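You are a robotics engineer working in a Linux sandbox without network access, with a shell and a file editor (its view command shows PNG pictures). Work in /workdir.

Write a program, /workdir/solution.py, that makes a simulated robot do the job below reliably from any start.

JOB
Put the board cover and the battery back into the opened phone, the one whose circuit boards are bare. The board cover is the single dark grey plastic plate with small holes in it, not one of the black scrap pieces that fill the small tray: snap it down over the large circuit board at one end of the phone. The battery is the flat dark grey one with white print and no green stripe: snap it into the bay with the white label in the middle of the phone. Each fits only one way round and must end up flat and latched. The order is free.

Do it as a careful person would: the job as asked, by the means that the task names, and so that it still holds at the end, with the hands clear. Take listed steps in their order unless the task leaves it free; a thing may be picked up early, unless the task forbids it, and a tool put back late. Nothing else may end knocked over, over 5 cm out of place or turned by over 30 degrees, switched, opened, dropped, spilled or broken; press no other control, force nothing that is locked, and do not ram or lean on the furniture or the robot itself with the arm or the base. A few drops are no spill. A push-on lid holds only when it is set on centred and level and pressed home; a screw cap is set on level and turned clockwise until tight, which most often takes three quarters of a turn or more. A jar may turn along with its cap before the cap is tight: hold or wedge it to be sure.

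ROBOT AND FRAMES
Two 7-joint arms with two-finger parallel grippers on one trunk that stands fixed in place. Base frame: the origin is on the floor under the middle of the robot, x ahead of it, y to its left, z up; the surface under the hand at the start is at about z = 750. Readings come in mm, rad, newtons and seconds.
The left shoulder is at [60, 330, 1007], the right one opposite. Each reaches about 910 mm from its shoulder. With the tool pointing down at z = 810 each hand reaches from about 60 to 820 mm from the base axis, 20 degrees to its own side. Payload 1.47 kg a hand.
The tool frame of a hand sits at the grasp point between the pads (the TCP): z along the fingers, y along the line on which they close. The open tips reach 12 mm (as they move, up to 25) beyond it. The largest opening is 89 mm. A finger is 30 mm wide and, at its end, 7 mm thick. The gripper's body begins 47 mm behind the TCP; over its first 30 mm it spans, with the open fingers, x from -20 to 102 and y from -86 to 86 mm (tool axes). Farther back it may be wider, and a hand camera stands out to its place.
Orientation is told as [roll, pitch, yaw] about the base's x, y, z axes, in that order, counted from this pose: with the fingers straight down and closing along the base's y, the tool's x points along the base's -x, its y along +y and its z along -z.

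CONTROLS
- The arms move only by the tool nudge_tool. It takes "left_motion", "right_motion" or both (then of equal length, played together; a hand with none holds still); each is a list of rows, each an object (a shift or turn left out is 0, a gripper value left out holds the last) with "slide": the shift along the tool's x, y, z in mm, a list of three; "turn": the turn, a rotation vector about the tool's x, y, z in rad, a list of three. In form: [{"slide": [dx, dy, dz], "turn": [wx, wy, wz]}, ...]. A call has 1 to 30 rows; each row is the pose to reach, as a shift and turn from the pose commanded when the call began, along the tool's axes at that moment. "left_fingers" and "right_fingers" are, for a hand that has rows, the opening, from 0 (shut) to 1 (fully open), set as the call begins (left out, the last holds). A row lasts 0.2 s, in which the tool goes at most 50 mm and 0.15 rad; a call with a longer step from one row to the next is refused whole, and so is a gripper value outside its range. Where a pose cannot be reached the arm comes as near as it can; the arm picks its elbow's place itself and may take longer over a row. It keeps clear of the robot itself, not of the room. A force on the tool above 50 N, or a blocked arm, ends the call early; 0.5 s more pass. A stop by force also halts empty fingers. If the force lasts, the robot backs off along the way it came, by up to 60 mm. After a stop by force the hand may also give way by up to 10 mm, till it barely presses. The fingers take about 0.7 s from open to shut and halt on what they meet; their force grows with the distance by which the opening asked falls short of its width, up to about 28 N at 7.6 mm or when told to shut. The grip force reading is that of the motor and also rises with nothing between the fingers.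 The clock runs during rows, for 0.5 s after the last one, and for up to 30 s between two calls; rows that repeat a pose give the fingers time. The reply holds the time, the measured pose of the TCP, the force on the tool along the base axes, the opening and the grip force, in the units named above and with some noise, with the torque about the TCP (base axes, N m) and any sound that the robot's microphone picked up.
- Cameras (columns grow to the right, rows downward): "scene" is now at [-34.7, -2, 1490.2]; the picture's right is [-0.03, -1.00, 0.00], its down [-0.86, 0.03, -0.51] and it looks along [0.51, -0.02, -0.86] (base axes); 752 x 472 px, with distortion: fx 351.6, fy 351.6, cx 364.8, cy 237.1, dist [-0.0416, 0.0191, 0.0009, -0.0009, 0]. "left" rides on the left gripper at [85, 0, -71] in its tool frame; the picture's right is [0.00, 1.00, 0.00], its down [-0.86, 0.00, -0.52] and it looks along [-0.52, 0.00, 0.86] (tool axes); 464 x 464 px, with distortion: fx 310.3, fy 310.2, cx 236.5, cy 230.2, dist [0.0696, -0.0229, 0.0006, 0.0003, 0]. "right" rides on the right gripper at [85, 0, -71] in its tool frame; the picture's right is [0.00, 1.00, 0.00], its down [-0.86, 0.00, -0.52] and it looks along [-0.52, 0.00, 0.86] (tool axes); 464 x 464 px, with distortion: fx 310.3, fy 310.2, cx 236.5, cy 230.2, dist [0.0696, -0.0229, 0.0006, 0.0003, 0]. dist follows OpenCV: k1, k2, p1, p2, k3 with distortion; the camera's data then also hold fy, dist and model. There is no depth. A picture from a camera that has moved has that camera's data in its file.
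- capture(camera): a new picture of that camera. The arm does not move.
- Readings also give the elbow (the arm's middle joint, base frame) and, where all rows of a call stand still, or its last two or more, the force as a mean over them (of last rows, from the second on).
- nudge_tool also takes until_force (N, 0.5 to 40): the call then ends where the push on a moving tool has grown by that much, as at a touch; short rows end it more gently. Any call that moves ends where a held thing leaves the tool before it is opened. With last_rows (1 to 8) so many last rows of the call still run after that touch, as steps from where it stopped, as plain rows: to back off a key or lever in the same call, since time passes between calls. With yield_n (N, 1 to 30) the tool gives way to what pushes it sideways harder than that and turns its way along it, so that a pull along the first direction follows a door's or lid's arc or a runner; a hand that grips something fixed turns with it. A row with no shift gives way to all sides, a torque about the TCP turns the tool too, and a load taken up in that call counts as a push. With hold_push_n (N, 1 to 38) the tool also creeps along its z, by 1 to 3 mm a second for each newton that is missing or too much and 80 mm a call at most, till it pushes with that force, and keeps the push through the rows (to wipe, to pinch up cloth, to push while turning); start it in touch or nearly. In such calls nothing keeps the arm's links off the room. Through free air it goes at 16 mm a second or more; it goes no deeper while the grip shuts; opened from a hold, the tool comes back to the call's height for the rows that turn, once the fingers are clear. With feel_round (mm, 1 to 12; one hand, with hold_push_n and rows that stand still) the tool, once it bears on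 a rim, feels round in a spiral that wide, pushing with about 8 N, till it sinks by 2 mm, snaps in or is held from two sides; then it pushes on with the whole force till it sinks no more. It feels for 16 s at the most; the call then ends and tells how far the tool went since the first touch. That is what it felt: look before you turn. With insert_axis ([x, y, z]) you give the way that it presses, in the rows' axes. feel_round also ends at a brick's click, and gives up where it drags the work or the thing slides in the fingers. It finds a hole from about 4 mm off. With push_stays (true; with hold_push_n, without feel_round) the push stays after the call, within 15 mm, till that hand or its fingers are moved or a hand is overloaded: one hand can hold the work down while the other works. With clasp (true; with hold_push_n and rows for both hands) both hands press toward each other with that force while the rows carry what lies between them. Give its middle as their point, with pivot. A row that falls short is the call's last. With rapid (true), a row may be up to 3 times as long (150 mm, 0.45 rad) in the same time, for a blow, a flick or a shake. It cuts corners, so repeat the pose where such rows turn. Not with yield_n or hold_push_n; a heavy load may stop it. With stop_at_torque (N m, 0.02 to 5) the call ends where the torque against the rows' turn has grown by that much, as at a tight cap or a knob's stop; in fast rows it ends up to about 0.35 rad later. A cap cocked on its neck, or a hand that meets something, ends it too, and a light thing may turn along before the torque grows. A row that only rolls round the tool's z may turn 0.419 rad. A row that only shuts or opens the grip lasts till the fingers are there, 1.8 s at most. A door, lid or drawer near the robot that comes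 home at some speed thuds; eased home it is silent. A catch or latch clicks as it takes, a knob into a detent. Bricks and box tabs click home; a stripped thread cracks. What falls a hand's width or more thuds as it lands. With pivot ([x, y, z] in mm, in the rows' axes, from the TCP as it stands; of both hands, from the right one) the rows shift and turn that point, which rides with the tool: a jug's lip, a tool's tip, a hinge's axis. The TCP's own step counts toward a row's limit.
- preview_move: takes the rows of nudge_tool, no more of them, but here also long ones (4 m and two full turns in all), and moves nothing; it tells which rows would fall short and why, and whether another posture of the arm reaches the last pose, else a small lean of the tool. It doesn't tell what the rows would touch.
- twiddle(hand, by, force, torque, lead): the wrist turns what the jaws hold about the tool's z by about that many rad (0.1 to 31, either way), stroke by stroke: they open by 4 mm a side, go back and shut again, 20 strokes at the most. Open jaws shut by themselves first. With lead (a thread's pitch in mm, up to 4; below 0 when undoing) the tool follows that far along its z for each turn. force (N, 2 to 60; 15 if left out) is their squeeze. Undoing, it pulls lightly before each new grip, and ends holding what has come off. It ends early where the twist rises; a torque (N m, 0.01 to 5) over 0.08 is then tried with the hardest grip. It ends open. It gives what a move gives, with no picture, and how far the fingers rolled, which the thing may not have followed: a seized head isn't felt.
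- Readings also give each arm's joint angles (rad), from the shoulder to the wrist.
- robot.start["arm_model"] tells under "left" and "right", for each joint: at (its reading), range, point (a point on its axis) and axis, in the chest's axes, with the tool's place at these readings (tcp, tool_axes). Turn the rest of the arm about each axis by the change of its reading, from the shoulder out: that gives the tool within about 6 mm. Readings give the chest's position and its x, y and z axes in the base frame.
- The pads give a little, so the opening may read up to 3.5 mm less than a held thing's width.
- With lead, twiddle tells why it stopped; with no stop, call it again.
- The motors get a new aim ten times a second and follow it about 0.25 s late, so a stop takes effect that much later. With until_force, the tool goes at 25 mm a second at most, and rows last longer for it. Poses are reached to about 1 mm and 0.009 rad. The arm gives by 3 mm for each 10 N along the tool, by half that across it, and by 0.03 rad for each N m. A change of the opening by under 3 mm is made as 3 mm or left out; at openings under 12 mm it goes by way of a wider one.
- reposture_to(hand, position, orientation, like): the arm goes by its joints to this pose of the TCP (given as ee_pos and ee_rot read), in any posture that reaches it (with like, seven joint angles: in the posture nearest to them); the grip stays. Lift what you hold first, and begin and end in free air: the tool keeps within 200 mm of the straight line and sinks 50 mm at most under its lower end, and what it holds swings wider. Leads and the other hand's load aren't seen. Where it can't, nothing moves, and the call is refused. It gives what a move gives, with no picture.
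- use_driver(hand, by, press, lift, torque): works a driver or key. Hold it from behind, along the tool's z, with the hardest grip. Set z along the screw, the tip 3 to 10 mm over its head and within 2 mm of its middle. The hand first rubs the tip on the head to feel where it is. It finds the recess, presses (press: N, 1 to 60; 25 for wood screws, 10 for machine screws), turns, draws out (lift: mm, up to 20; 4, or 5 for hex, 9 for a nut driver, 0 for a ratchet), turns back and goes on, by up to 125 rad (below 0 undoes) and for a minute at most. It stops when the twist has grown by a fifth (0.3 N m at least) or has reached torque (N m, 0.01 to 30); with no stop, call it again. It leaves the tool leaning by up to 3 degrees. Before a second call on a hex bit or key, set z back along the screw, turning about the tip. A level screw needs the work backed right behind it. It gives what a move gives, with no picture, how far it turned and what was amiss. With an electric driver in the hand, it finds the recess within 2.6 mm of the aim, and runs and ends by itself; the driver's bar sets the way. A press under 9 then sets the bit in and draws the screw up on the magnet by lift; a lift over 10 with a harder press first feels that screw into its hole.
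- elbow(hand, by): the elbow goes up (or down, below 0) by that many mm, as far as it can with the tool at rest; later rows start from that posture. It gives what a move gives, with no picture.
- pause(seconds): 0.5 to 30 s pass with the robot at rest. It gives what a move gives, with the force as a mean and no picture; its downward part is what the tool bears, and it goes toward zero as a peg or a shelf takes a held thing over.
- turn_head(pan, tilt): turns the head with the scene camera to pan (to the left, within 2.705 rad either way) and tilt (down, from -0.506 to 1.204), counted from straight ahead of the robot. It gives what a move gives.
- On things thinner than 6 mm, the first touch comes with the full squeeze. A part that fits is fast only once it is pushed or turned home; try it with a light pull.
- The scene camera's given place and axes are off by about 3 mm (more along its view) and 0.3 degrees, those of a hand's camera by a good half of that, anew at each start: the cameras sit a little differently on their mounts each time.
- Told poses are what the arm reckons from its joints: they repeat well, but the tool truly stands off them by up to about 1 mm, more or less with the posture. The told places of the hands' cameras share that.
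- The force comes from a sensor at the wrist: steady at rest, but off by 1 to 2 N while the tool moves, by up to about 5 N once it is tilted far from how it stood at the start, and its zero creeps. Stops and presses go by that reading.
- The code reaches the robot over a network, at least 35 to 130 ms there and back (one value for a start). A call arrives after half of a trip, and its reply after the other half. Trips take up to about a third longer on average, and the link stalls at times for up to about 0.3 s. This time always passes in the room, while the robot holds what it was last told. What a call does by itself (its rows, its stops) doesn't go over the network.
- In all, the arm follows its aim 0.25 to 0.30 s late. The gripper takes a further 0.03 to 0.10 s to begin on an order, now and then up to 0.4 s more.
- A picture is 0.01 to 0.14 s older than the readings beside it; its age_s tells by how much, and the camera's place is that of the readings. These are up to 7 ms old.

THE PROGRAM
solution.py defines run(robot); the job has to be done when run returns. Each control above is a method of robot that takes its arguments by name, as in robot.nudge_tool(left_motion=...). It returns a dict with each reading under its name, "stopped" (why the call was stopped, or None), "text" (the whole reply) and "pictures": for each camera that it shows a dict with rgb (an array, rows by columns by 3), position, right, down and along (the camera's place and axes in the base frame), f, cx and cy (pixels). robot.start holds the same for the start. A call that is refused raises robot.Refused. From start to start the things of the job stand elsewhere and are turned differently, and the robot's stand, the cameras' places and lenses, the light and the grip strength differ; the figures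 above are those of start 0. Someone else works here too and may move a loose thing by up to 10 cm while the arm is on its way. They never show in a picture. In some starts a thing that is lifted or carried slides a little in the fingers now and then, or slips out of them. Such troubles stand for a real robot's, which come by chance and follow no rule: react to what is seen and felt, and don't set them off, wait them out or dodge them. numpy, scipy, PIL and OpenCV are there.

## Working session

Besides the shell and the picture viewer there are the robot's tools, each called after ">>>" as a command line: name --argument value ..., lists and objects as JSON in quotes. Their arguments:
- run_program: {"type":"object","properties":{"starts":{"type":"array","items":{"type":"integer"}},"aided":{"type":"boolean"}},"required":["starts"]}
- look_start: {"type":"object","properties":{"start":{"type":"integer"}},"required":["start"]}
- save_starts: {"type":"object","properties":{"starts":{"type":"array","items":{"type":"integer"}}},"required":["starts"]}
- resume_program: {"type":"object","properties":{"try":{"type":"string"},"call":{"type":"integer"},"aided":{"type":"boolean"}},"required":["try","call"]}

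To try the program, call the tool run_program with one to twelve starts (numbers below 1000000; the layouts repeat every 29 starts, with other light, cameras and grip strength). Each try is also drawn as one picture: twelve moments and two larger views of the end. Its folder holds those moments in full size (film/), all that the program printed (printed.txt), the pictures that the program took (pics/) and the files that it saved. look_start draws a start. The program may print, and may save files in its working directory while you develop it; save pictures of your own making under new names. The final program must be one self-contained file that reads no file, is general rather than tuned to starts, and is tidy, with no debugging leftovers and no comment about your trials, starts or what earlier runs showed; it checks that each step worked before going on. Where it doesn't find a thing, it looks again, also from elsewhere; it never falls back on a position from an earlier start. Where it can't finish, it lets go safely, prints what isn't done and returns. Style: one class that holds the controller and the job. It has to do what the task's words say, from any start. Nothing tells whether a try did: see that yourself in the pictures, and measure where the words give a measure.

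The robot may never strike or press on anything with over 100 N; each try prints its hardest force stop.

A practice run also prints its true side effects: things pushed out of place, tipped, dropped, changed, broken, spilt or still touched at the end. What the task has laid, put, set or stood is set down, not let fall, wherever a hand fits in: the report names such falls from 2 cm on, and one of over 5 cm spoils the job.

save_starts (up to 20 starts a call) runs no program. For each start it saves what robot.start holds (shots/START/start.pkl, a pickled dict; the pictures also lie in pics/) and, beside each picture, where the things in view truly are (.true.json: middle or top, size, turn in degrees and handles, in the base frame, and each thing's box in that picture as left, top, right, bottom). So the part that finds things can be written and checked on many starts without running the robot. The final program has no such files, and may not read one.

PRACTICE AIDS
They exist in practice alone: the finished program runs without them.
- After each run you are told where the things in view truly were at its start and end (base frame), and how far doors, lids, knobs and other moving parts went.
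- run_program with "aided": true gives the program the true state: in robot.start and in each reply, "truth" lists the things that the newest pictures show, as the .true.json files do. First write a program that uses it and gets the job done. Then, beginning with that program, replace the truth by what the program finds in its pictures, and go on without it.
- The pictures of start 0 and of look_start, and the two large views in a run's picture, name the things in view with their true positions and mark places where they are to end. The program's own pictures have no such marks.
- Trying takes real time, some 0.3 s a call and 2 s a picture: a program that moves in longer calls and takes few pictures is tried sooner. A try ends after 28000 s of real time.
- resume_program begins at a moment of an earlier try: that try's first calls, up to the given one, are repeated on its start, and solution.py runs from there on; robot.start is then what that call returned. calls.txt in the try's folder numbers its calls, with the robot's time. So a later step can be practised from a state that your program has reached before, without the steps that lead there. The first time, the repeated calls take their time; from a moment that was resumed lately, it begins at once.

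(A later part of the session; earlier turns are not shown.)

>>> run_program --starts '[1001,1002,1003,1004,1005,1006,1007,1008,1009,1010,1011,1012]'

```text
start 1001: the program ran to its end; ended at 243 s after 182 calls; force stops 0; side effects: none; picture: runs/041_start1001/film.png
truly, at the start (base frame, mm): opened phone middle [654.0, 41.0, 753.0], turned 10.0 degrees; black board cover middle [540.0, 100.0, 752.0], turned 90.0 degrees; old phone battery middle [540.0, -100.0, 753.0], turned 90.0 degrees; metal spudger middle [681.0, -180.0, 754.0], turned -158.0 degrees; blue double brush middle [688.0, -153.0, 759.0], turned -63.0 degrees; curved tweezers middle [671.0, -230.0, 758.0], turned 138.0 degrees; curved tweezers leg middle [680.0, -229.0, 756.0], turned to -0.0 degrees (shut 0.0, open 6.0); precision screwdriver middle [744.0, -93.0, 757.0], turned -144.0 degrees; white back cover middle [768.0, 96.0, 754.0], turned 136.0 degrees; charger switch middle [675.0, -399.0, 770.0], slid to 0.0 (shut 0.0, open 14.0)
truly, at the end (base frame, mm): opened phone middle [620.0, 0.0, 753.0], turned 14.0 degrees; charger switch middle [675.0, -399.0, 770.0], slid to 0.0 (shut 0.0, open 14.0); new phone battery middle [550.0, -550.0, 753.0], turned -78.0 degrees; battery charger middle [714.0, -434.0, 758.0], turned -90.0 degrees; curved tweezers middle [671.0, -230.0, 758.0], turned 138.0 degrees; curved tweezers leg middle [680.0, -229.0, 756.0], turned to -0.0 degrees (shut 0.0, open 6.0); metal spudger middle [681.0, -180.0, 754.0], turned -158.0 degrees; speaker module middle [800.0, 330.0, 752.0], turned -90.0 degrees; steel parts dish middle [560.0, -670.0, 771.0], turned -90.0 degrees; black desk bin middle [833.0, 502.0, 810.0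], turned -90.0 degrees; blue double brush middle [688.0, -153.0, 759.0], turned -63.0 degrees; green toothbrush middle [823.0, -304.0, 758.0], turned -13.0 degrees; long maroon brush middle [830.0, -276.0, 755.0], turned 0.0 degrees; small speckled brush middle [836.0, -261.0, 753.0], turned 2.0 degrees; red screwdriver middle [856.0, -245.0, 757.0], turned 8.0 degrees; broad tweezers leg middle [837.0, -232.0, 756.0], turned to -0.0 degrees (shut 0.0, open 4.0)
truly, parts that move: curved tweezers leg turns from 0 (shut) to 6 (open) degrees: -0 at the start, -0 to -0 on the way, -0 at the end; charger switch slides from 0 (shut) to 14 (open) mm: 0 at the start, 0 to 0 on the way, 0 at the end; broad tweezers leg turns from 0 (shut) to 4 (open) degrees: -0 at the start, -0 to -0 on the way, -0 at the end; screwdriver swivel turns from 0 (shut) to 360 (open) degrees: 0 at the start, 0 to 0 on the way, 0 at the end; phone power key slides from 0 (shut) to 1 (open) mm: -0 at the start, -0 to -0 on the way, -0 at the end; long volume key slides from 0 (shut) to 1 (open) mm: -0 at the start, -0 to -0 on the way, -0 at the end
Setback: the board cover slipped out of the fingers
Setback: the board cover is not in its guide
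The board cover is latched in the phone.
Setback: the battery slipped out of the fingers
The battery is latched in the phone.

start 1002: the program ran to its end; ended at 173 s after 115 calls; force stops 0; side effects: none; picture: runs/041_start1002/film.png
truly, at the start (base frame, mm): opened phone middle [609.0, -17.0, 753.0], turned 160.0 degrees; black board cover middle [490.0, 50.0, 752.0], turned 90.0 degrees; old phone battery middle [490.0, -150.0, 753.0], turned 90.0 degrees; curved tweezers middle [621.0, -280.0, 758.0], turned 138.0 degrees; metal spudger middle [631.0, -230.0, 754.0], turned -158.0 degrees; curved tweezers leg middle [630.0, -279.0, 756.0], turned to -0.0 degrees (shut 0.0, open 6.0); blue double brush middle [638.0, -203.0, 759.0], turned -63.0 degrees; charger switch middle [625.0, -449.0, 770.0], slid to 0.0 (shut 0.0, open 14.0); white back cover middle [718.0, 46.0, 754.0], turned 136.0 degrees; precision screwdriver middle [694.0, -143.0, 757.0], turned -144.0 degrees; battery charger middle [664.0, -484.0, 758.0], turned -90.0 degrees; flat wooden brush middle [761.0, -216.0, 754.0], turned -7.0 degrees; speaker module middle [750.0, 280.0, 752.0], turned -90.0 degrees; small speckled brush middle [786.0, -311.0, 753.0], turned 2.0 degrees; green toothbrush middle [773.0, -354.0, 758.0], turned -13.0 degrees; red screwdriver middle [806.0, -295.0, 757.0], turned 8.0 degrees
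truly, at the end (base frame, mm): opened phone middle [613.0, -15.0, 753.0], turned 159.0 degrees; charger switch middle [625.0, -449.0, 770.0], slid to 0.0 (shut 0.0, open 14.0); battery charger middle [664.0, -484.0, 758.0], turned -90.0 degrees; curved tweezers middle [621.0, -280.0, 758.0], turned 138.0 degrees; curved tweezers leg middle [630.0, -279.0, 756.0], turned to -0.0 degrees (shut 0.0, open 6.0); metal spudger middle [631.0, -230.0, 754.0], turned -158.0 degrees; black desk bin middle [783.0, 452.0, 810.0], turned -90.0 degrees; blue double brush middle [638.0, -203.0, 759.0], turned -63.0 degrees; new phone battery middle [500.0, -600.0, 753.0], turned -78.0 degrees; green toothbrush middle [773.0, -354.0, 758.0], turned -13.0 degrees; speaker module middle [750.0, 280.0, 752.0], turned -90.0 degrees; long maroon brush middle [780.0, -326.0, 755.0], turned 0.0 degrees; small speckled brush middle [786.0, -311.0, 753.0], turned 2.0 degrees; red screwdriver middle [806.0, -295.0, 757.0], turned 8.0 degrees; broad tweezers leg middle [787.0, -282.0, 756.0], turned to -0.0 degrees (shut 0.0, open 4.0); broad tweezers middle [782.0, -284.0, 752.0], turned -159.0 degrees
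truly, parts that move: curved tweezers leg turns from 0 (shut) to 6 (open) degrees: -0 at the start, -0 to -0 on the way, -0 at the end; charger switch slides from 0 (shut) to 14 (open) mm: 0 at the start, 0 to 0 on the way, 0 at the end; broad tweezers leg turns from 0 (shut) to 4 (open) degrees: -0 at the start, -0 to -0 on the way, -0 at the end; screwdriver swivel turns from 0 (shut) to 360 (open) degrees: 0 at the start, 0 to 0 on the way, 0 at the end; phone power key slides from 0 (shut) to 1 (open) mm: -0 at the start, -0 to -0 on the way, -0 at the end; long volume key slides from 0 (shut) to 1 (open) mm: -0 at the start, -0 to -0 on the way, -0 at the end; straight tweezers leg turns from 0 (shut) to 8 (open) degrees: -0 at the start, -0 to -0 on the way, -0 at the end
The board cover is latched in the phone.
The battery is latched in the phone.

start 1003: the program ran to its end; ended at 165 s after 123 calls; force stops 0; side effects: none; picture: runs/041_start1003/film.png
truly, at the start (base frame, mm): opened phone middle [631.0, -35.0, 753.0], turned 90.0 degrees; old phone battery middle [540.0, -150.0, 753.0], turned 90.0 degrees; metal spudger middle [681.0, -230.0, 754.0], turned -158.0 degrees; curved tweezers middle [671.0, -280.0, 758.0], turned 138.0 degrees; curved tweezers leg middle [680.0, -279.0, 756.0], turned to -0.0 degrees (shut 0.0, open 6.0); blue double brush middle [688.0, -203.0, 759.0], turned -63.0 degrees; black board cover middle [540.0, 50.0, 752.0], turned 90.0 degrees; precision screwdriver middle [744.0, -143.0, 757.0], turned -144.0 degrees; charger switch middle [675.0, -449.0, 770.0], slid to 0.0 (shut 0.0, open 14.0); flat wooden brush middle [811.0, -216.0, 754.0], turned -7.0 degrees; screwdriver swivel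 middle [800.0, -102.0, 758.0], turned to 0.0 degrees (shut 0.0, open 360.0); battery charger middle [714.0, -484.0, 758.0], turned -90.0 degrees; big yellow screwdriver middle [870.0, -197.0, 758.0], turned -6.0 degrees; small speckled brush middle [836.0, -311.0, 753.0], turned 2.0 degrees; red screwdriver middle [856.0, -295.0, 757.0], turned 8.0 degrees; broad tweezers leg middle [837.0, -282.0, 756.0], turned to -0.0 degrees (shut 0.0, open 4.0)
truly, at the end (base frame, mm): opened phone middle [633.0, -36.0, 753.0], turned 91.0 degrees; charger switch middle [675.0, -449.0, 770.0], slid to 0.0 (shut 0.0, open 14.0); curved tweezers middle [671.0, -280.0, 758.0], turned 138.0 degrees; curved tweezers leg middle [680.0, -279.0, 756.0], turned to -0.0 degrees (shut 0.0, open 6.0); battery charger middle [714.0, -484.0, 758.0], turned -90.0 degrees; new phone battery middle [550.0, -600.0, 753.0], turned -78.0 degrees; metal spudger middle [681.0, -230.0, 754.0], turned -158.0 degrees; blue double brush middle [688.0, -203.0, 759.0], turned -63.0 degrees; black desk bin middle [833.0, 452.0, 810.0], turned -90.0 degrees; green toothbrush middle [823.0, -354.0, 758.0], turned -13.0 degrees; speaker module middle [800.0, 280.0, 752.0], turned -90.0 degrees; long maroon brush middle [830.0, -326.0, 755.0], turned 0.0 degrees; small speckled brush middle [836.0, -311.0, 753.0], turned 2.0 degrees; red screwdriver middle [856.0, -295.0, 757.0], turned 8.0 degrees; broad tweezers leg middle [837.0, -282.0, 756.0], turned to -0.0 degrees (shut 0.0, open 4.0); broad tweezers middle [832.0, -284.0, 752.0], turned -159.0 degrees
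truly, parts that move: curved tweezers leg turns from 0 (shut) to 6 (open) degrees: -0 at the start, -0 to -0 on the way, -0 at the end; charger switch slides from 0 (shut) to 14 (open) mm: 0 at the start, 0 to 0 on the way, 0 at the end; screwdriver swivel turns from 0 (shut) to 360 (open) degrees: 0 at the start, 0 to 0 on the way, 0 at the end; broad tweezers leg turns from 0 (shut) to 4 (open) degrees: -0 at the start, -0 to -0 on the way, -0 at the end; phone power key slides from 0 (shut) to 1 (open) mm: -0 at the start, -0 to -0 on the way, -0 at the end; long volume key slides from 0 (shut) to 1 (open) mm: -0 at the start, -0 to -0 on the way, -0 at the end; straight tweezers leg turns from 0 (shut) to 8 (open) degrees: -0 at the start, -0 to -0 on the way, -0 at the end
The board cover is latched in the phone.
The battery is latched in the phone.

start 1004: the program ran to its end; ended at 251 s after 195 calls; force stops 0; side effects: none; picture: runs/041_start1004/film.png
truly, at the start (base frame, mm): opened phone middle [618.0, 128.0, 753.0], turned -92.0 degrees; old phone battery middle [540.0, -50.0, 753.0], turned 90.0 degrees; black board cover middle [540.0, 150.0, 752.0], turned 90.0 degrees; long volume key middle [583.0, 177.0, 754.0], slid to -0.0 (shut 0.0, open 1.0); metal spudger middle [681.0, -130.0, 754.0], turned -158.0 degrees; curved tweezers middle [671.0, -180.0, 758.0], turned 138.0 degrees; curved tweezers leg middle [681.0, -179.0, 756.0], turned to -0.0 degrees (shut 0.0, open 6.0); blue double brush middle [688.0, -103.0, 759.0], turned -63.0 degrees; charger switch middle [675.0, -349.0, 770.0], slid to 0.0 (shut 0.0, open 14.0); precision screwdriver middle [744.0, -43.0, 757.0], turned -144.0 degrees
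truly, at the end (base frame, mm): opened phone middle [620.0, 131.0, 753.0], turned -92.0 degrees; charger switch middle [675.0, -349.0, 770.0], slid to 0.0 (shut 0.0, open 14.0); new phone battery middle [550.0, -500.0, 753.0], turned -78.0 degrees; battery charger middle [714.0, -384.0, 758.0], turned -90.0 degrees; steel parts dish middle [560.0, -620.0, 771.0], turned -90.0 degrees; long volume key middle [585.0, 180.0, 754.0], slid to -0.0 (shut 0.0, open 1.0); black board cover middle [622.0, 178.0, 757.0], turned -92.0 degrees; phone power key middle [585.0, 164.0, 754.0], slid to -0.0 (shut 0.0, open 1.0); curved tweezers middle [671.0, -180.0, 758.0], turned 138.0 degrees; speaker module middle [800.0, 380.0, 752.0], turned -90.0 degrees; curved tweezers leg middle [680.0, -179.0, 756.0], turned to -0.0 degrees (shut 0.0, open 6.0); old phone battery middle [620.0, 117.0, 756.0], turned -92.0 degrees; black desk bin middle [833.0, 552.0, 810.0], turned -90.0 degrees; metal spudger middle [681.0, -130.0, 754.0], turned -158.0 degrees; green toothbrush middle [823.0, -254.0, 758.0], turned -13.0 degrees; blue double brush middle [688.0, -103.0, 759.0], turned -63.0 degrees
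truly, parts that move: long volume key slides from 0 (shut) to 1 (open) mm: -0 at the start, -0 to -0 on the way, -0 at the end; curved tweezers leg turns from 0 (shut) to 6 (open) degrees: -0 at the start, -0 to -0 on the way, -0 at the end; charger switch slides from 0 (shut) to 14 (open) mm: 0 at the start, 0 to 0 on the way, 0 at the end; screwdriver swivel turns from 0 (shut) to 360 (open) degrees: 0 at the start, 0 to 0 on the way, 0 at the end; phone power key slides from 0 (shut) to 1 (open) mm: -0 at the start, -0 to -0 on the way, -0 at the end; straight tweezers leg turns from 0 (shut) to 8 (open) degrees: -0 at the start, -0 to -0 on the way, -0 at the end
Setback: the board cover slipped out of the fingers
Setback: the board cover slipped out of the fingers
Setback: the board cover slipped out of the fingers
The board cover is latched in the phone.
Setback: the battery slipped out of the fingers
The battery is latched in the phone.

start 1005: the program ran to its end; ended at 158 s after 111 calls; force stops 0; side effects: none; picture: runs/041_start1005/film.png
truly, at the start (base frame, mm): opened phone middle [659.0, -15.0, 753.0], turned 31.0 degrees; old phone battery middle [540.0, -150.0, 753.0], turned 90.0 degrees; black board cover middle [540.0, 50.0, 752.0], turned 90.0 degrees; metal spudger middle [681.0, -230.0, 754.0], turned -158.0 degrees; blue double brush middle [688.0, -203.0, 759.0], turned -63.0 degrees; long volume key middle [638.0, -71.0, 754.0], slid to -0.0 (shut 0.0, open 1.0); curved tweezers middle [671.0, -280.0, 758.0], turned 138.0 degrees; curved tweezers leg middle [680.0, -279.0, 756.0], turned to -0.0 degrees (shut 0.0, open 6.0); speaker module middle [800.0, 280.0, 752.0], turned -90.0 degrees; white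 back cover middle [768.0, 46.0, 754.0], turned 136.0 degrees; precision screwdriver middle [744.0, -143.0, 757.0], turned -144.0 degrees; charger switch middle [675.0, -449.0, 770.0], slid to 0.0 (shut 0.0, open 14.0); screwdriver swivel middle [800.0, -102.0, 758.0], turned to 0.0 degrees (shut 0.0, open 360.0); flat wooden brush middle [811.0, -216.0, 754.0], turned -7.0 degrees; black desk bin middle [833.0, 452.0, 810.0], turned -90.0 degrees; big yellow screwdriver middle [870.0, -197.0, 758.0], turned -6.0 degrees
truly, at the end (base frame, mm): opened phone middle [639.0, -52.0, 753.0], turned 36.0 degrees; charger switch middle [675.0, -449.0, 770.0], slid to 0.0 (shut 0.0, open 14.0); curved tweezers middle [671.0, -280.0, 758.0], turned 138.0 degrees; curved tweezers leg middle [680.0, -279.0, 756.0], turned to -0.0 degrees (shut 0.0, open 6.0); battery charger middle [714.0, -484.0, 758.0], turned -90.0 degrees; new phone battery middle [550.0, -600.0, 753.0], turned -78.0 degrees; metal spudger middle [681.0, -230.0, 754.0], turned -158.0 degrees; blue double brush middle [688.0, -203.0, 759.0], turned -63.0 degrees; black desk bin middle [833.0, 452.0, 810.0], turned -90.0 degrees; green toothbrush middle [823.0, -354.0, 758.0], turned -13.0 degrees; speaker module middle [800.0, 280.0, 752.0], turned -90.0 degrees; long maroon brush middle [830.0, -326.0, 755.0], turned 0.0 degrees; small speckled brush middle [836.0, -311.0, 753.0], turned 2.0 degrees; red screwdriver middle [856.0, -295.0, 757.0], turned 8.0 degrees; broad tweezers leg middle [837.0, -282.0, 756.0], turned to -0.0 degrees (shut 0.0, open 4.0); broad tweezers middle [832.0, -284.0, 752.0], turned -159.0 degrees
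truly, parts that move: long volume key slides from 0 (shut) to 1 (open) mm: -0 at the start, -0 to -0 on the way, -0 at the end; curved tweezers leg turns from 0 (shut) to 6 (open) degrees: -0 at the start, -0 to -0 on the way, -0 at the end; charger switch slides from 0 (shut) to 14 (open) mm: 0 at the start, 0 to 0 on the way, 0 at the end; screwdriver swivel turns from 0 (shut) to 360 (open) degrees: 0 at the start, 0 to 0 on the way, 0 at the end; broad tweezers leg turns from 0 (shut) to 4 (open) degrees: -0 at the start, -0 to -0 on the way, -0 at the end; phone power key slides from 0 (shut) to 1 (open) mm: -0 at the start, -0 to -0 on the way, -0 at the end; straight tweezers leg turns from 0 (shut) to 8 (open) degrees: -0 at the start, -0 to -0 on the way, -0 at the end
The board cover is latched in the phone.
The battery is latched in the phone.

start 1006: the program ran to its end; ended at 193 s after 148 calls; force stops 0; side effects: none; picture: runs/041_start1006/film.png
truly, at the start (base frame, mm): opened phone middle [531.0, -42.0, 753.0], turned 29.0 degrees; black board cover middle [490.0, 50.0, 752.0], turned 90.0 degrees; old phone battery middle [490.0, -150.0, 753.0], turned 90.0 degrees; curved tweezers middle [621.0, -280.0, 758.0], turned 138.0 degrees; curved tweezers leg middle [630.0, -279.0, 756.0], turned to -0.0 degrees (shut 0.0, open 6.0); white back cover middle [718.0, 46.0, 754.0], turned 136.0 degrees; metal spudger middle [631.0, -230.0, 754.0], turned -158.0 degrees; long volume key middle [507.0, -97.0, 754.0], slid to -0.0 (shut 0.0, open 1.0); blue double brush middle [638.0, -203.0, 759.0], turned -63.0 degrees; charger switch middle [625.0, -449.0, 770.0], slid to 0.0 (shut 0.0, open 14.0); speaker module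 middle [750.0, 280.0, 752.0], turned -90.0 degrees; battery charger middle [664.0, -484.0, 758.0], turned -90.0 degrees; precision screwdriver middle [694.0, -143.0, 757.0], turned -144.0 degrees; green toothbrush middle [773.0, -354.0, 758.0], turned -13.0 degrees; screwdriver swivel middle [750.0, -102.0, 758.0], turned to 0.0 degrees (shut 0.0, open 360.0); flat wooden brush middle [761.0, -216.0, 754.0], turned -7.0 degrees
truly, at the end (base frame, mm): opened phone middle [503.0, -36.0, 753.0], turned 26.0 degrees; charger switch middle [625.0, -449.0, 770.0], slid to 0.0 (shut 0.0, open 14.0); battery charger middle [664.0, -484.0, 758.0], turned -90.0 degrees; curved tweezers middle [621.0, -280.0, 758.0], turned 138.0 degrees; curved tweezers leg middle [630.0, -279.0, 756.0], turned to -0.0 degrees (shut 0.0, open 6.0); metal spudger middle [631.0, -230.0, 754.0], turned -158.0 degrees; black desk bin middle [783.0, 452.0, 810.0], turned -90.0 degrees; blue double brush middle [638.0, -203.0, 759.0], turned -63.0 degrees; new phone battery middle [500.0, -600.0, 753.0], turned -78.0 degrees; green toothbrush middle [773.0, -354.0, 758.0], turned -13.0 degrees; speaker module middle [750.0, 280.0, 752.0], turned -90.0 degrees; long maroon brush middle [780.0, -326.0, 755.0], turned 0.0 degrees; small speckled brush middle [786.0, -311.0, 753.0], turned 2.0 degrees; red screwdriver middle [806.0, -295.0, 757.0], turned 8.0 degrees; broad tweezers leg middle [787.0, -282.0, 756.0], turned to -0.0 degrees (shut 0.0, open 4.0); broad tweezers middle [782.0, -284.0, 752.0], turned -159.0 degrees
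truly, parts that move: curved tweezers leg turns from 0 (shut) to 6 (open) degrees: -0 at the start, -0 to -0 on the way, -0 at the end; long volume key slides from 0 (shut) to 1 (open) mm: -0 at the start, -0 to -0 on the way, -0 at the end; charger switch slides from 0 (shut) to 14 (open) mm: 0 at the start, 0 to 0 on the way, 0 at the end; screwdriver swivel turns from 0 (shut) to 360 (open) degrees: 0 at the start, 0 to 0 on the way, 0 at the end; broad tweezers leg turns from 0 (shut) to 4 (open) degrees: -0 at the start, -0 to -0 on the way, -0 at the end; phone power key slides from 0 (shut) to 1 (open) mm: -0 at the start, -0 to -0 on the way, -0 at the end; straight tweezers leg turns from 0 (shut) to 8 (open) degrees: -0 at the start, -0 to -0 on the way, -0 at the end
Setback: the board cover slipped out of the fingers
The board cover is latched in the phone.
Setback: the battery slipped out of the fingers
The battery is latched in the phone.

start 1007: the program ran to its end; ended at 177 s after 126 calls; force stops 0; side effects: none; picture: runs/041_start1007/film.png
truly, at the start (base frame, mm): opened phone middle [587.0, 12.0, 753.0], turned -169.0 degrees; old phone battery middle [540.0, -100.0, 753.0], turned 90.0 degrees; metal spudger middle [681.0, -180.0, 754.0], turned -158.0 degrees; curved tweezers middle [671.0, -230.0, 758.0], turned 138.0 degrees; curved tweezers leg middle [680.0, -229.0, 756.0], turned to -0.0 degrees (shut 0.0, open 6.0); blue double brush middle [688.0, -153.0, 759.0], turned -63.0 degrees; black board cover middle [540.0, 100.0, 752.0], turned 90.0 degrees; charger switch middle [675.0, -399.0, 770.0], slid to 0.0 (shut 0.0, open 14.0); precision screwdriver middle [744.0, -93.0, 757.0], turned -144.0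 degrees; flat wooden brush middle [811.0, -166.0, 754.0], turned -7.0 degrees; battery charger middle [714.0, -434.0, 758.0], turned -90.0 degrees; small speckled brush middle [836.0, -261.0, 753.0], turned 2.0 degrees; big yellow screwdriver middle [870.0, -147.0, 758.0], turned -6.0 degrees; screwdriver swivel middle [800.0, -52.0, 758.0], turned to 0.0 degrees (shut 0.0, open 360.0); green toothbrush middle [823.0, -304.0, 758.0], turned -13.0 degrees; red screwdriver middle [856.0, -245.0, 757.0], turned 8.0 degrees
truly, at the end (base frame, mm): opened phone middle [591.0, 10.0, 753.0], turned -169.0 degrees; charger switch middle [675.0, -399.0, 770.0], slid to 0.0 (shut 0.0, open 14.0); new phone battery middle [550.0, -550.0, 753.0], turned -78.0 degrees; battery charger middle [714.0, -434.0, 758.0], turned -90.0 degrees; curved tweezers middle [671.0, -230.0, 758.0], turned 138.0 degrees; curved tweezers leg middle [680.0, -229.0, 756.0], turned to -0.0 degrees (shut 0.0, open 6.0); metal spudger middle [681.0, -180.0, 754.0], turned -158.0 degrees; steel parts dish middle [560.0, -670.0, 771.0], turned -90.0 degrees; speaker module middle [800.0, 330.0, 752.0], turned -90.0 degrees; black desk bin middle [833.0, 502.0, 810.0], turned -90.0 degrees; blue double brush middle [688.0, -153.0, 759.0], turned -63.0 degrees; green toothbrush middle [823.0, -304.0, 758.0], turned -13.0 degrees; long maroon brush middle [830.0, -276.0, 755.0], turned 0.0 degrees; small speckled brush middle [836.0, -261.0, 753.0], turned 2.0 degrees; red screwdriver middle [856.0, -245.0, 757.0], turned 8.0 degrees; broad tweezers leg middle [837.0, -232.0, 756.0], turned to -0.0 degrees (shut 0.0, open 4.0)
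truly, parts that move: curved tweezers leg turns from 0 (shut) to 6 (open) degrees: -0 at the start, -0 to -0 on the way, -0 at the end; charger switch slides from 0 (shut) to 14 (open) mm: 0 at the start, 0 to 0 on the way, 0 at the end; screwdriver swivel turns from 0 (shut) to 360 (open) degrees: 0 at the start, 0 to 0 on the way, 0 at the end; broad tweezers leg turns from 0 (shut) to 4 (open) degrees: -0 at the start, -0 to -0 on the way, -0 at the end; phone power key slides from 0 (shut) to 1 (open) mm: -0 at the start, -0 to -0 on the way, -0 at the end; long volume key slides from 0 (shut) to 1 (open) mm: -0 at the start, -0 to -0 on the way, -0 at the end
Setback: the board cover slipped out of the fingers
The board cover is latched in the phone.
The battery is latched in the phone.

start 1008: the program ran to its end; ended at 160 s after 109 calls; force stops 0; side effects: none; picture: runs/041_start1008/film.png
truly, at the start (base frame, mm): opened phone middle [557.0, 13.0, 753.0], turned -171.0 degrees; curved tweezers middle [671.0, -230.0, 758.0], turned 138.0 degrees; curved tweezers leg middle [680.0, -229.0, 756.0], turned to -0.0 degrees (shut 0.0, open 6.0); metal spudger middle [681.0, -180.0, 754.0], turned -158.0 degrees; old phone battery middle [540.0, -100.0, 753.0], turned 90.0 degrees; blue double brush middle [688.0, -153.0, 759.0], turned -63.0 degrees; charger switch middle [675.0, -399.0, 770.0], slid to 0.0 (shut 0.0, open 14.0); battery charger middle [714.0, -434.0, 758.0], turned -90.0 degrees; black board cover middle [540.0, 100.0, 752.0], turned 90.0 degrees; precision screwdriver middle [744.0, -93.0, 757.0], turned -144.0 degrees; green toothbrush middle [823.0, -304.0, 758.0], turned -13.0 degrees; small speckled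 brush middle [836.0, -261.0, 753.0], turned 2.0 degrees; flat wooden brush middle [811.0, -166.0, 754.0], turned -7.0 degrees; long maroon brush middle [830.0, -276.0, 755.0], turned 0.0 degrees; red screwdriver middle [856.0, -245.0, 757.0], turned 8.0 degrees; new phone battery middle [550.0, -550.0, 753.0], turned -78.0 degrees
truly, at the end (base frame, mm): opened phone middle [560.0, 10.0, 753.0], turned -171.0 degrees; charger switch middle [675.0, -399.0, 770.0], slid to 0.0 (shut 0.0, open 14.0); new phone battery middle [550.0, -550.0, 753.0], turned -78.0 degrees; battery charger middle [714.0, -434.0, 758.0], turned -90.0 degrees; curved tweezers middle [671.0, -230.0, 758.0], turned 138.0 degrees; curved tweezers leg middle [680.0, -229.0, 756.0], turned to -0.0 degrees (shut 0.0, open 6.0); metal spudger middle [681.0, -180.0, 754.0], turned -158.0 degrees; speaker module middle [800.0, 330.0, 752.0], turned -90.0 degrees; steel parts dish middle [560.0, -670.0, 771.0], turned -90.0 degrees; black desk bin middle [833.0, 502.0, 810.0], turned -90.0 degrees; blue double brush middle [688.0, -153.0, 759.0], turned -63.0 degrees; green toothbrush middle [823.0, -304.0, 758.0], turned -13.0 degrees; long maroon brush middle [830.0, -276.0, 755.0], turned 0.0 degrees; small speckled brush middle [836.0, -261.0, 753.0], turned 2.0 degrees; red screwdriver middle [856.0, -245.0, 757.0], turned 8.0 degrees; broad tweezers leg middle [837.0, -232.0, 756.0], turned to -0.0 degrees (shut 0.0, open 4.0)
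truly, parts that move: curved tweezers leg turns from 0 (shut) to 6 (open) degrees: -0 at the start, -0 to -0 on the way, -0 at the end; charger switch slides from 0 (shut) to 14 (open) mm: 0 at the start, 0 to 0 on the way, 0 at the end; broad tweezers leg turns from 0 (shut) to 4 (open) degrees: -0 at the start, -0 to -0 on the way, -0 at the end; screwdriver swivel turns from 0 (shut) to 360 (open) degrees: 0 at the start, 0 to 0 on the way, 0 at the end; phone power key slides from 0 (shut) to 1 (open) mm: -0 at the start, -0 to -0 on the way, -0 at the end; long volume key slides from 0 (shut) to 1 (open) mm: -0 at the start, -0 to -0 on the way, -0 at the end; straight tweezers leg turns from 0 (shut) to 8 (open) degrees: -0 at the start, -0 to -0 on the way, -0 at the end
The board cover is latched in the phone.
The battery is latched in the phone.

start 1009: the program ran to its end; ended at 212 s after 160 calls; force stops 0; side effects: none; picture: runs/041_start1009/film.png
truly, at the start (base frame, mm): opened phone middle [591.0, -38.0, 753.0], turned 7.0 degrees; old phone battery middle [490.0, -150.0, 753.0], turned 90.0 degrees; metal spudger middle [631.0, -230.0, 754.0], turned -158.0 degrees; curved tweezers middle [621.0, -280.0, 758.0], turned 138.0 degrees; curved tweezers leg middle [630.0, -279.0, 756.0], turned to -0.0 degrees (shut 0.0, open 6.0); blue double brush middle [638.0, -203.0, 759.0], turned -63.0 degrees; long volume key middle [548.0, -80.0, 754.0], slid to -0.0 (shut 0.0, open 1.0); black board cover middle [490.0, 50.0, 752.0], turned 90.0 degrees; charger switch middle [625.0, -449.0, 770.0], slid to 0.0 (shut 0.0, open 14.0); precision screwdriver middle [694.0, -143.0, 757.0], turned -144.0 degrees; flat wooden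 brush middle [761.0, -216.0, 754.0], turned -7.0 degrees; battery charger middle [664.0, -484.0, 758.0], turned -90.0 degrees; screwdriver swivel middle [750.0, -102.0, 758.0], turned to 0.0 degrees (shut 0.0, open 360.0); big yellow screwdriver middle [820.0, -197.0, 758.0], turned -6.0 degrees; small speckled brush middle [786.0, -311.0, 753.0], turned 2.0 degrees; red screwdriver middle [806.0, -295.0, 757.0], turned 8.0 degrees
truly, at the end (base frame, mm): opened phone middle [626.0, -71.0, 753.0], turned 13.0 degrees; charger switch middle [625.0, -449.0, 770.0], slid to 0.0 (shut 0.0, open 14.0); battery charger middle [664.0, -484.0, 758.0], turned -90.0 degrees; curved tweezers middle [621.0, -280.0, 758.0], turned 138.0 degrees; curved tweezers leg middle [630.0, -279.0, 756.0], turned to -0.0 degrees (shut 0.0, open 6.0); metal spudger middle [631.0, -230.0, 754.0], turned -158.0 degrees; black desk bin middle [783.0, 452.0, 810.0], turned -90.0 degrees; blue double brush middle [638.0, -203.0, 759.0], turned -63.0 degrees; new phone battery middle [500.0, -600.0, 753.0], turned -78.0 degrees; green toothbrush middle [773.0, -354.0, 758.0], turned -13.0 degrees; speaker module middle [750.0, 280.0, 752.0], turned -90.0 degrees; long maroon brush middle [780.0, -326.0, 755.0], turned 0.0 degrees; small speckled brush middle [786.0, -311.0, 753.0], turned 2.0 degrees; red screwdriver middle [806.0, -295.0, 757.0], turned 8.0 degrees; broad tweezers leg middle [787.0, -282.0, 756.0], turned to -0.0 degrees (shut 0.0, open 4.0); broad tweezers middle [782.0, -284.0, 752.0], turned -159.0 degrees
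truly, parts that move: curved tweezers leg turns from 0 (shut) to 6 (open) degrees: -0 at the start, -0 to -0 on the way, -0 at the end; long volume key slides from 0 (shut) to 1 (open) mm: -0 at the start, -0 to -0 on the way, -0 at the end; charger switch slides from 0 (shut) to 14 (open) mm: 0 at the start, 0 to 0 on the way, 0 at the end; screwdriver swivel turns from 0 (shut) to 360 (open) degrees: 0 at the start, 0 to 0 on the way, 0 at the end; broad tweezers leg turns from 0 (shut) to 4 (open) degrees: -0 at the start, -0 to -0 on the way, -0 at the end; phone power key slides from 0 (shut) to 1 (open) mm: -0 at the start, -0 to -0 on the way, -0 at the end; straight tweezers leg turns from 0 (shut) to 8 (open) degrees: -0 at the start, -0 to -0 on the way, -0 at the end
Setback: the board cover slipped out of the fingers
The board cover is latched in the phone.
Setback: the battery slipped out of the fingers
The battery is latched in the phone.

start 1010: the program ran to its end; ended at 218 s after 149 calls; force stops 0; side effects: none; picture: runs/041_start1010/film.png
truly, at the start (base frame, mm): opened phone middle [606.0, 82.0, 753.0], turned -180.0 degrees; black board cover middle [490.0, 150.0, 752.0], turned 90.0 degrees; old phone battery middle [490.0, -50.0, 753.0], turned 90.0 degrees; long volume key middle [653.0, 119.0, 754.0], slid to -0.0 (shut 0.0, open 1.0); metal spudger middle [631.0, -130.0, 754.0], turned -158.0 degrees; curved tweezers middle [622.0, -180.0, 758.0], turned 138.0 degrees; curved tweezers leg middle [631.0, -179.0, 756.0], turned to -0.0 degrees (shut 0.0, open 6.0); blue double brush middle [638.0, -102.0, 759.0], turned -63.0 degrees; white back cover middle [718.0, 146.0, 754.0], turned 136.0 degrees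; speaker module middle [750.0, 380.0, 752.0], turned -90.0 degrees; charger switch middle [625.0, -349.0, 770.0], slid to 0.0 (shut 0.0, open 14.0); precision screwdriver middle [694.0, -43.0, 757.0], turned -144.0 degrees; flat wooden brush middle [762.0, -116.0, 754.0], turned -7.0 degrees; screwdriver swivel middle [750.0, -2.0, 758.0], turned to 0.0 degrees (shut 0.0, open 360.0); battery charger middle [664.0, -384.0, 758.0], turned -90.0 degrees; bottle cap middle [839.0, -25.0, 901.0], turned -90.0 degrees
truly, at the end (base frame, mm): opened phone middle [608.0, 81.0, 753.0], turned -180.0 degrees; charger switch middle [625.0, -349.0, 770.0], slid to 0.0 (shut 0.0, open 14.0); battery charger middle [664.0, -384.0, 758.0], turned -90.0 degrees; new phone battery middle [500.0, -500.0, 753.0], turned -78.0 degrees; speaker module middle [750.0, 380.0, 752.0], turned -90.0 degrees; steel parts dish middle [510.0, -620.0, 771.0], turned -90.0 degrees; curved tweezers middle [622.0, -180.0, 758.0], turned 138.0 degrees; curved tweezers leg middle [631.0, -179.0, 756.0], turned to -0.0 degrees (shut 0.0, open 6.0); black desk bin middle [783.0, 552.0, 810.0], turned -90.0 degrees; green toothbrush middle [773.0, -253.0, 758.0], turned -13.0 degrees; metal spudger middle [631.0, -130.0, 754.0], turned -158.0 degrees; long maroon brush middle [781.0, -226.0, 755.0], turned 0.0 degrees; small speckled brush middle [786.0, -211.0, 753.0], turned 2.0 degrees; blue double brush middle [638.0, -102.0, 759.0], turned -63.0 degrees; phone power key middle [639.0, 118.0, 754.0], slid to -0.0 (shut 0.0, open 1.0); long volume key middle [655.0, 118.0, 754.0], slid to -0.0 (shut 0.0, open 1.0)
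truly, parts that move: long volume key slides from 0 (shut) to 1 (open) mm: -0 at the start, -0 to -0 on the way, -0 at the end; curved tweezers leg turns from 0 (shut) to 6 (open) degrees: -0 at the start, -0 to -0 on the way, -0 at the end; charger switch slides from 0 (shut) to 14 (open) mm: 0 at the start, 0 to 0 on the way, 0 at the end; screwdriver swivel turns from 0 (shut) to 360 (open) degrees: 0 at the start, 0 to 0 on the way, 0 at the end; phone power key slides from 0 (shut) to 1 (open) mm: -0 at the start, -0 to -0 on the way, -0 at the end; straight tweezers leg turns from 0 (shut) to 8 (open) degrees: -0 at the start, -0 to -0 on the way, -0 at the end
Setback: the board cover slipped out of the fingers
Setback: the board cover slipped out of the fingers
The board cover is latched in the phone.
The battery is latched in the phone.

start 1011: the program ran to its end; ended at 273 s after 203 calls; force stops 0; side effects: none; picture: runs/041_start1011/film.png
truly, at the start (base frame, mm): opened phone middle [534.0, -14.0, 753.0], turned 3.0 degrees; old phone battery middle [490.0, -100.0, 753.0], turned 90.0 degrees; black board cover middle [490.0, 100.0, 752.0], turned 90.0 degrees; long volume key middle [488.0, -53.0, 754.0], slid to -0.0 (shut 0.0, open 1.0); phone power key middle [504.0, -52.0, 754.0], slid to -0.0 (shut 0.0, open 1.0); metal spudger middle [631.0, -180.0, 754.0], turned -158.0 degrees; curved tweezers middle [621.0, -230.0, 758.0], turned 138.0 degrees; curved tweezers leg middle [630.0, -229.0, 756.0], turned to -0.0 degrees (shut 0.0, open 6.0); blue double brush middle [638.0, -153.0, 759.0], turned -63.0 degrees; speaker module middle [750.0, 330.0, 752.0], turned -90.0 degrees; white back cover middle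 [718.0, 96.0, 754.0], turned 136.0 degrees; precision screwdriver middle [694.0, -93.0, 757.0], turned -144.0 degrees; charger switch middle [625.0, -399.0, 770.0], slid to 0.0 (shut 0.0, open 14.0); flat wooden brush middle [761.0, -166.0, 754.0], turned -7.0 degrees; blue wiping cloth middle [826.0, 34.0, 770.0], its own corners [[803.0, 100.0, 751.0], [766.0, 3.0, 751.0], [855.0, -33.0, 782.0], [889.0, 63.0, 782.0]], 94% lying open; screwdriver swivel middle [750.0, -52.0, 758.0], turned to 0.0 degrees (shut 0.0, open 360.0)
truly, at the end (base frame, mm): opened phone middle [603.0, 6.0, 753.0], turned 1.0 degrees; charger switch middle [625.0, -399.0, 770.0], slid to 0.0 (shut 0.0, open 14.0); battery charger middle [664.0, -434.0, 758.0], turned -90.0 degrees; new phone battery middle [500.0, -550.0, 753.0], turned -78.0 degrees; curved tweezers middle [621.0, -230.0, 758.0], turned 138.0 degrees; curved tweezers leg middle [630.0, -229.0, 756.0], turned to -0.0 degrees (shut 0.0, open 6.0); black desk bin middle [783.0, 502.0, 810.0], turned -90.0 degrees; speaker module middle [750.0, 330.0, 752.0], turned -90.0 degrees; metal spudger middle [631.0, -180.0, 754.0], turned -158.0 degrees; green toothbrush middle [773.0, -304.0, 758.0], turned -13.0 degrees; blue double brush middle [638.0, -153.0, 759.0], turned -63.0 degrees; long maroon brush middle [780.0, -276.0, 755.0], turned 0.0 degrees; steel parts dish middle [510.0, -670.0, 771.0], turned -90.0 degrees; small speckled brush middle [786.0, -261.0, 753.0], turned 2.0 degrees; red screwdriver middle [806.0, -245.0, 757.0], turned 8.0 degrees; broad tweezers leg middle [787.0, -232.0, 756.0], turned to -0.0 degrees (shut 0.0, open 4.0)
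truly, parts that move: long volume key slides from 0 (shut) to 1 (open) mm: -0 at the start, -0 to -0 on the way, -0 at the end; phone power key slides from 0 (shut) to 1 (open) mm: -0 at the start, -0 to -0 on the way, -0 at the end; curved tweezers leg turns from 0 (shut) to 6 (open) degrees: -0 at the start, -0 to -0 on the way, -0 at the end; charger switch slides from 0 (shut) to 14 (open) mm: 0 at the start, 0 to 0 on the way, 0 at the end; screwdriver swivel turns from 0 (shut) to 360 (open) degrees: 0 at the start, 0 to 0 on the way, 0 at the end; broad tweezers leg turns from 0 (shut) to 4 (open) degrees: -0 at the start, -0 to -0 on the way, -0 at the end
The board cover is latched in the phone.
Setback: the battery slipped out of the fingers
Setback: the battery slipped out of the fingers
Setback: the battery slipped out of the fingers
Setback: the battery slipped out of the fingers
Setback: stopped in row 1 (left hand): the held thing left the tool; the commanded pose is now the measured one
The battery is latched in the phone.

start 1012: the program ran to its end; ended at 160 s after 107 calls; force stops 0; side effects: none; picture: runs/041_start1012/film.png
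truly, at the start (base frame, mm): opened phone middle [643.0, 20.0, 753.0], turned -11.0 degrees; curved tweezers middle [671.0, -230.0, 758.0], turned 138.0 degrees; curved tweezers leg middle [680.0, -229.0, 756.0], turned to -0.0 degrees (shut 0.0, open 6.0); metal spudger middle [681.0, -180.0, 754.0], turned -158.0 degrees; blue double brush middle [688.0, -153.0, 759.0], turned -63.0 degrees; old phone battery middle [540.0, -100.0, 753.0], turned 90.0 degrees; charger switch middle [675.0, -399.0, 770.0], slid to 0.0 (shut 0.0, open 14.0); black board cover middle [540.0, 100.0, 752.0], turned 90.0 degrees; precision screwdriver middle [744.0, -93.0, 757.0], turned -144.0 degrees; square rubber cap middle [786.0, -102.0, 751.0], turned -55.0 degrees; flat wooden brush middle [811.0, -166.0, 754.0], turned -7.0 degrees; small speckled brush middle [836.0, -261.0, 753.0], turned 2.0 degrees; red screwdriver middle [856.0, -245.0, 757.0], turned 8.0 degrees; green toothbrush middle [823.0, -304.0, 758.0], turned -13.0 degrees; broad tweezers leg middle [837.0, -232.0, 756.0], turned to -0.0 degrees (shut 0.0, open 4.0); long maroon brush middle [830.0, -276.0, 755.0], turned 0.0 degrees
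truly, at the end (base frame, mm): opened phone middle [646.0, 18.0, 753.0], turned -11.0 degrees; charger switch middle [675.0, -399.0, 770.0], slid to 0.0 (shut 0.0, open 14.0); new phone battery middle [550.0, -550.0, 753.0], turned -78.0 degrees; battery charger middle [714.0, -434.0, 758.0], turned -90.0 degrees; curved tweezers middle [671.0, -230.0, 758.0], turned 138.0 degrees; curved tweezers leg middle [680.0, -229.0, 756.0], turned to -0.0 degrees (shut 0.0, open 6.0); metal spudger middle [681.0, -180.0, 754.0], turned -158.0 degrees; speaker module middle [800.0, 330.0, 752.0], turned -90.0 degrees; steel parts dish middle [560.0, -670.0, 771.0], turned -90.0 degrees; black desk bin middle [833.0, 502.0, 810.0], turned -90.0 degrees; blue double brush middle [688.0, -153.0, 759.0], turned -63.0 degrees; green toothbrush middle [823.0, -304.0, 758.0], turned -13.0 degrees; long maroon brush middle [830.0, -276.0, 755.0], turned 0.0 degrees; small speckled brush middle [836.0, -261.0, 753.0], turned 2.0 degrees; red screwdriver middle [856.0, -245.0, 757.0], turned 8.0 degrees; broad tweezers leg middle [837.0, -232.0, 756.0], turned to -0.0 degrees (shut 0.0, open 4.0)
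truly, parts that move: curved tweezers leg turns from 0 (shut) to 6 (open) degrees: -0 at the start, -0 to -0 on the way, -0 at the end; charger switch slides from 0 (shut) to 14 (open) mm: 0 at the start, 0 to 0 on the way, 0 at the end; broad tweezers leg turns from 0 (shut) to 4 (open) degrees: -0 at the start, -0 to -0 on the way, -0 at the end; screwdriver swivel turns from 0 (shut) to 360 (open) degrees: 0 at the start, 0 to 0 on the way, 0 at the end; long volume key slides from 0 (shut) to 1 (open) mm: -0 at the start, -0 to -0 on the way, -0 at the end; phone power key slides from 0 (shut) to 1 (open) mm: -0 at the start, -0 to -0 on the way, -0 at the end
The board cover is latched in the phone.
The battery is latched in the phone.
```

```bash
cd /workdir && cat > /tmp/sheet.py <<'E'
import glob, sys, cv2, numpy as np, os
def sheet(prefix, out):
    tiles=[]
    for d in sorted(glob.glob(f'runs/{prefix}_start*'), key=lambda d:int(d.split('start')[1])):
        f=sorted(glob.glob(d+'/pics/*.png'), key=lambda f:int(os.path.basename(f).split('_')[0]))[-1]
        im=cv2.imread(f)
        im=(255*(im/255.)**0.75).astype(np.uint8)
        im=cv2.resize(im[40:420,42:422],(440,440),interpolation=cv2.INTER_CUBIC)
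        cv2.putText(im,d.split('start')[1],(5,22),0,0.7,(0,255,255),2)
        tiles.append(im)
    while len(tiles)%4: tiles.append(np.zeros_like(tiles[0]))
    cv2.imwrite(out,np.vstack([np.hstack(tiles[i:i+4]) for i in range(0,len(tiles),4)]))
sheet(os.environ['P'], f"v/sheet_{os.environ['P']}.png")
E
P=041 python < /tmp/sheet.py; cat track.py | head -30; for s in 1001 1011; do python track.py runs/041_start$s 2>&1 | head -12; done
```

```text
import sys
from dev import loadp
import glob, os
from vis import *
run = sys.argv[1]
times = {int(l.split()[0]): l.split()[1] for l in open(f'runs/{run}/calls.txt')}
for p in sorted(glob.glob(f'runs/{run}/pics/*.png')):
    n = int(os.path.basename(p)[:3])
    if n == 0 or 'scene' in p: continue
    pic = loadp(run, n)
    along = pic['along']; c = pic['position'] + along * (750 - pic['position'][2]) / along[2]
    best = None
    for thing in (PHONE, with_cover(PHONE, COVER)):
        for g in candidates(pic, thing, frame(c), (130, 130), np.pi, 2.0, [], 1):
            f = refine(pic, thing, g, FLAT, [])
            if best is None or f['proof'] > best['proof']: best = f
    print(n, times.get(n), os.path.basename(p)[4:5], 'cam', np.round(pic['position']), 'phone', np.round(best['pose'][:3, 3], 1), round(np.degrees(yaw_of(best['pose'])), 1), 'proof', round(best['proof'], 2), flush=True)
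Traceback (most recent call last):
  File "/workdir/track.py", line 6, in <module>
    times = {int(l.split()[0]): l.split()[1] for l in open(f'runs/{run}/calls.txt')}
                                                      ~~~~^^^^^^^^^^^^^^^^^^^^^^^^^
FileNotFoundError: [Errno 2] No such file or directory: 'runs/runs/041_start1001/calls.txt'
Traceback (most recent call last):
  File "/workdir/track.py", line 6, in <module>
    times = {int(l.split()[0]): l.split()[1] for l in open(f'runs/{run}/calls.txt')}
                                                      ~~~~^^^^^^^^^^^^^^^^^^^^^^^^^
FileNotFoundError: [Errno 2] No such file or directory: 'runs/runs/041_start1011/calls.txt'
```

View /workdir/v/sheet_041.png

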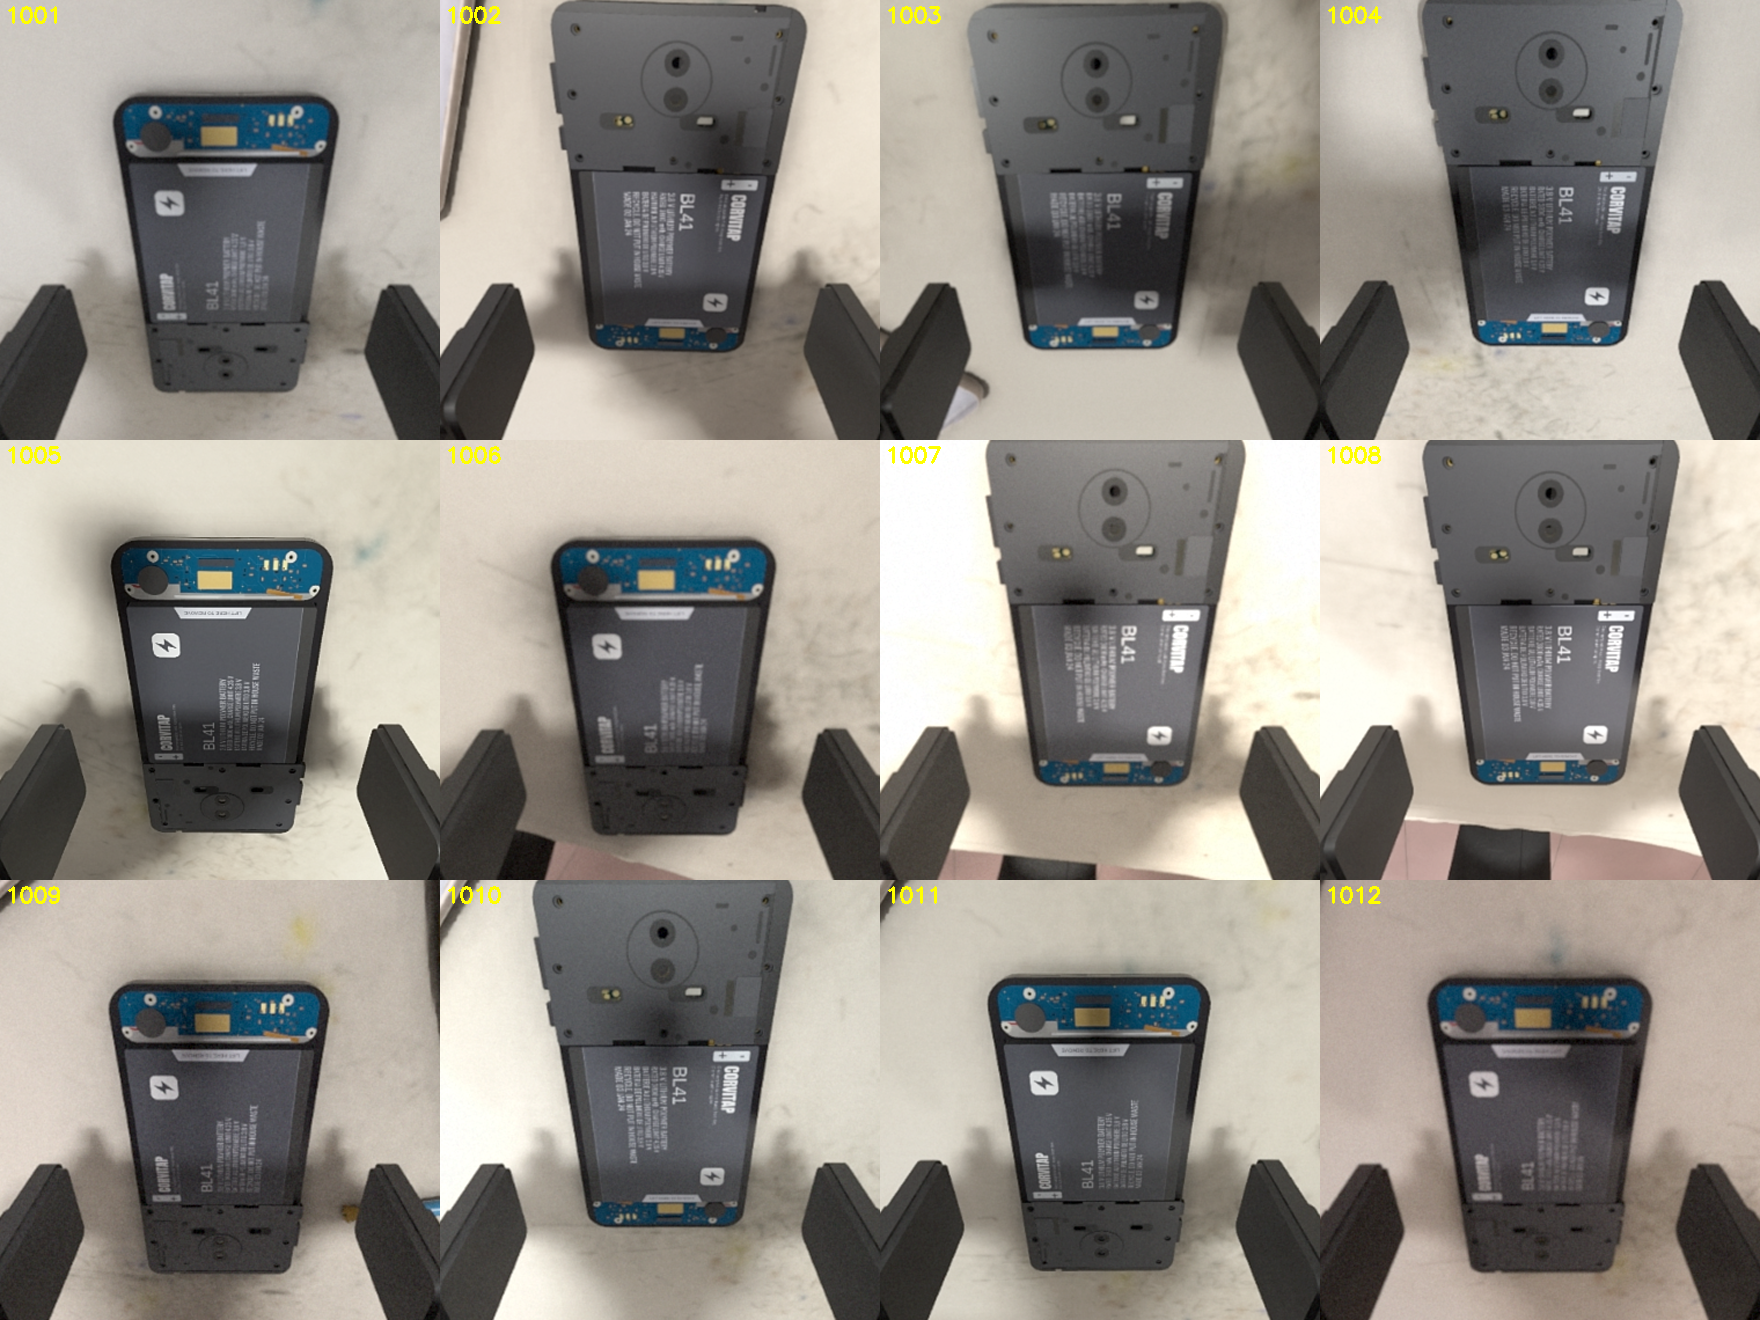

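```bash
cd /workdir && for s in 1001 1011; do echo $s; timeout 250 python track.py 041_start$s 2>&1 | head -5; done
```

```text
1001
10 17.0 l cam [ 435.   -0. 1093.] phone [651.9  40.1 752.8] 10.3 proof 0.71
15 22.4 l cam [568.  40. 887.] phone [614.7   1.9 753.4] 14.0 proof 0.75
21 28.3 l cam [ 435.   -0. 1091.] phone [614.1   0.9 752.4] 14.2 proof 0.69
26 39.6 l cam [455.  98. 888.] phone [615.1   1.5 752.8] 14.1 proof 0.41
32 47.2 l cam [626.  99. 856.] phone [541.9 146.2 748.7] 89.9 proof 0.27
1011
10 15.8 l cam [ 4.350e+02 -1.000e+00  1.093e+03] phone [533.1 -16.9 751.2] 2.6 proof 0.76
14 21.0 l cam [448. -18. 887.] phone [595.    5.9 751.5] 1.5 proof 0.76
20 26.5 l cam [ 434.    0. 1091.] phone [597.3   6.2 751.4] 1.5 proof 0.75
25 37.9 l cam [404.  97. 886.] phone [597.7   6.7 751.5] 1.4 proof 0.45
33 46.7 l cam [575.  98. 857.] phone [491.1 148.2 746.3] 90.0 proof 0.3
```

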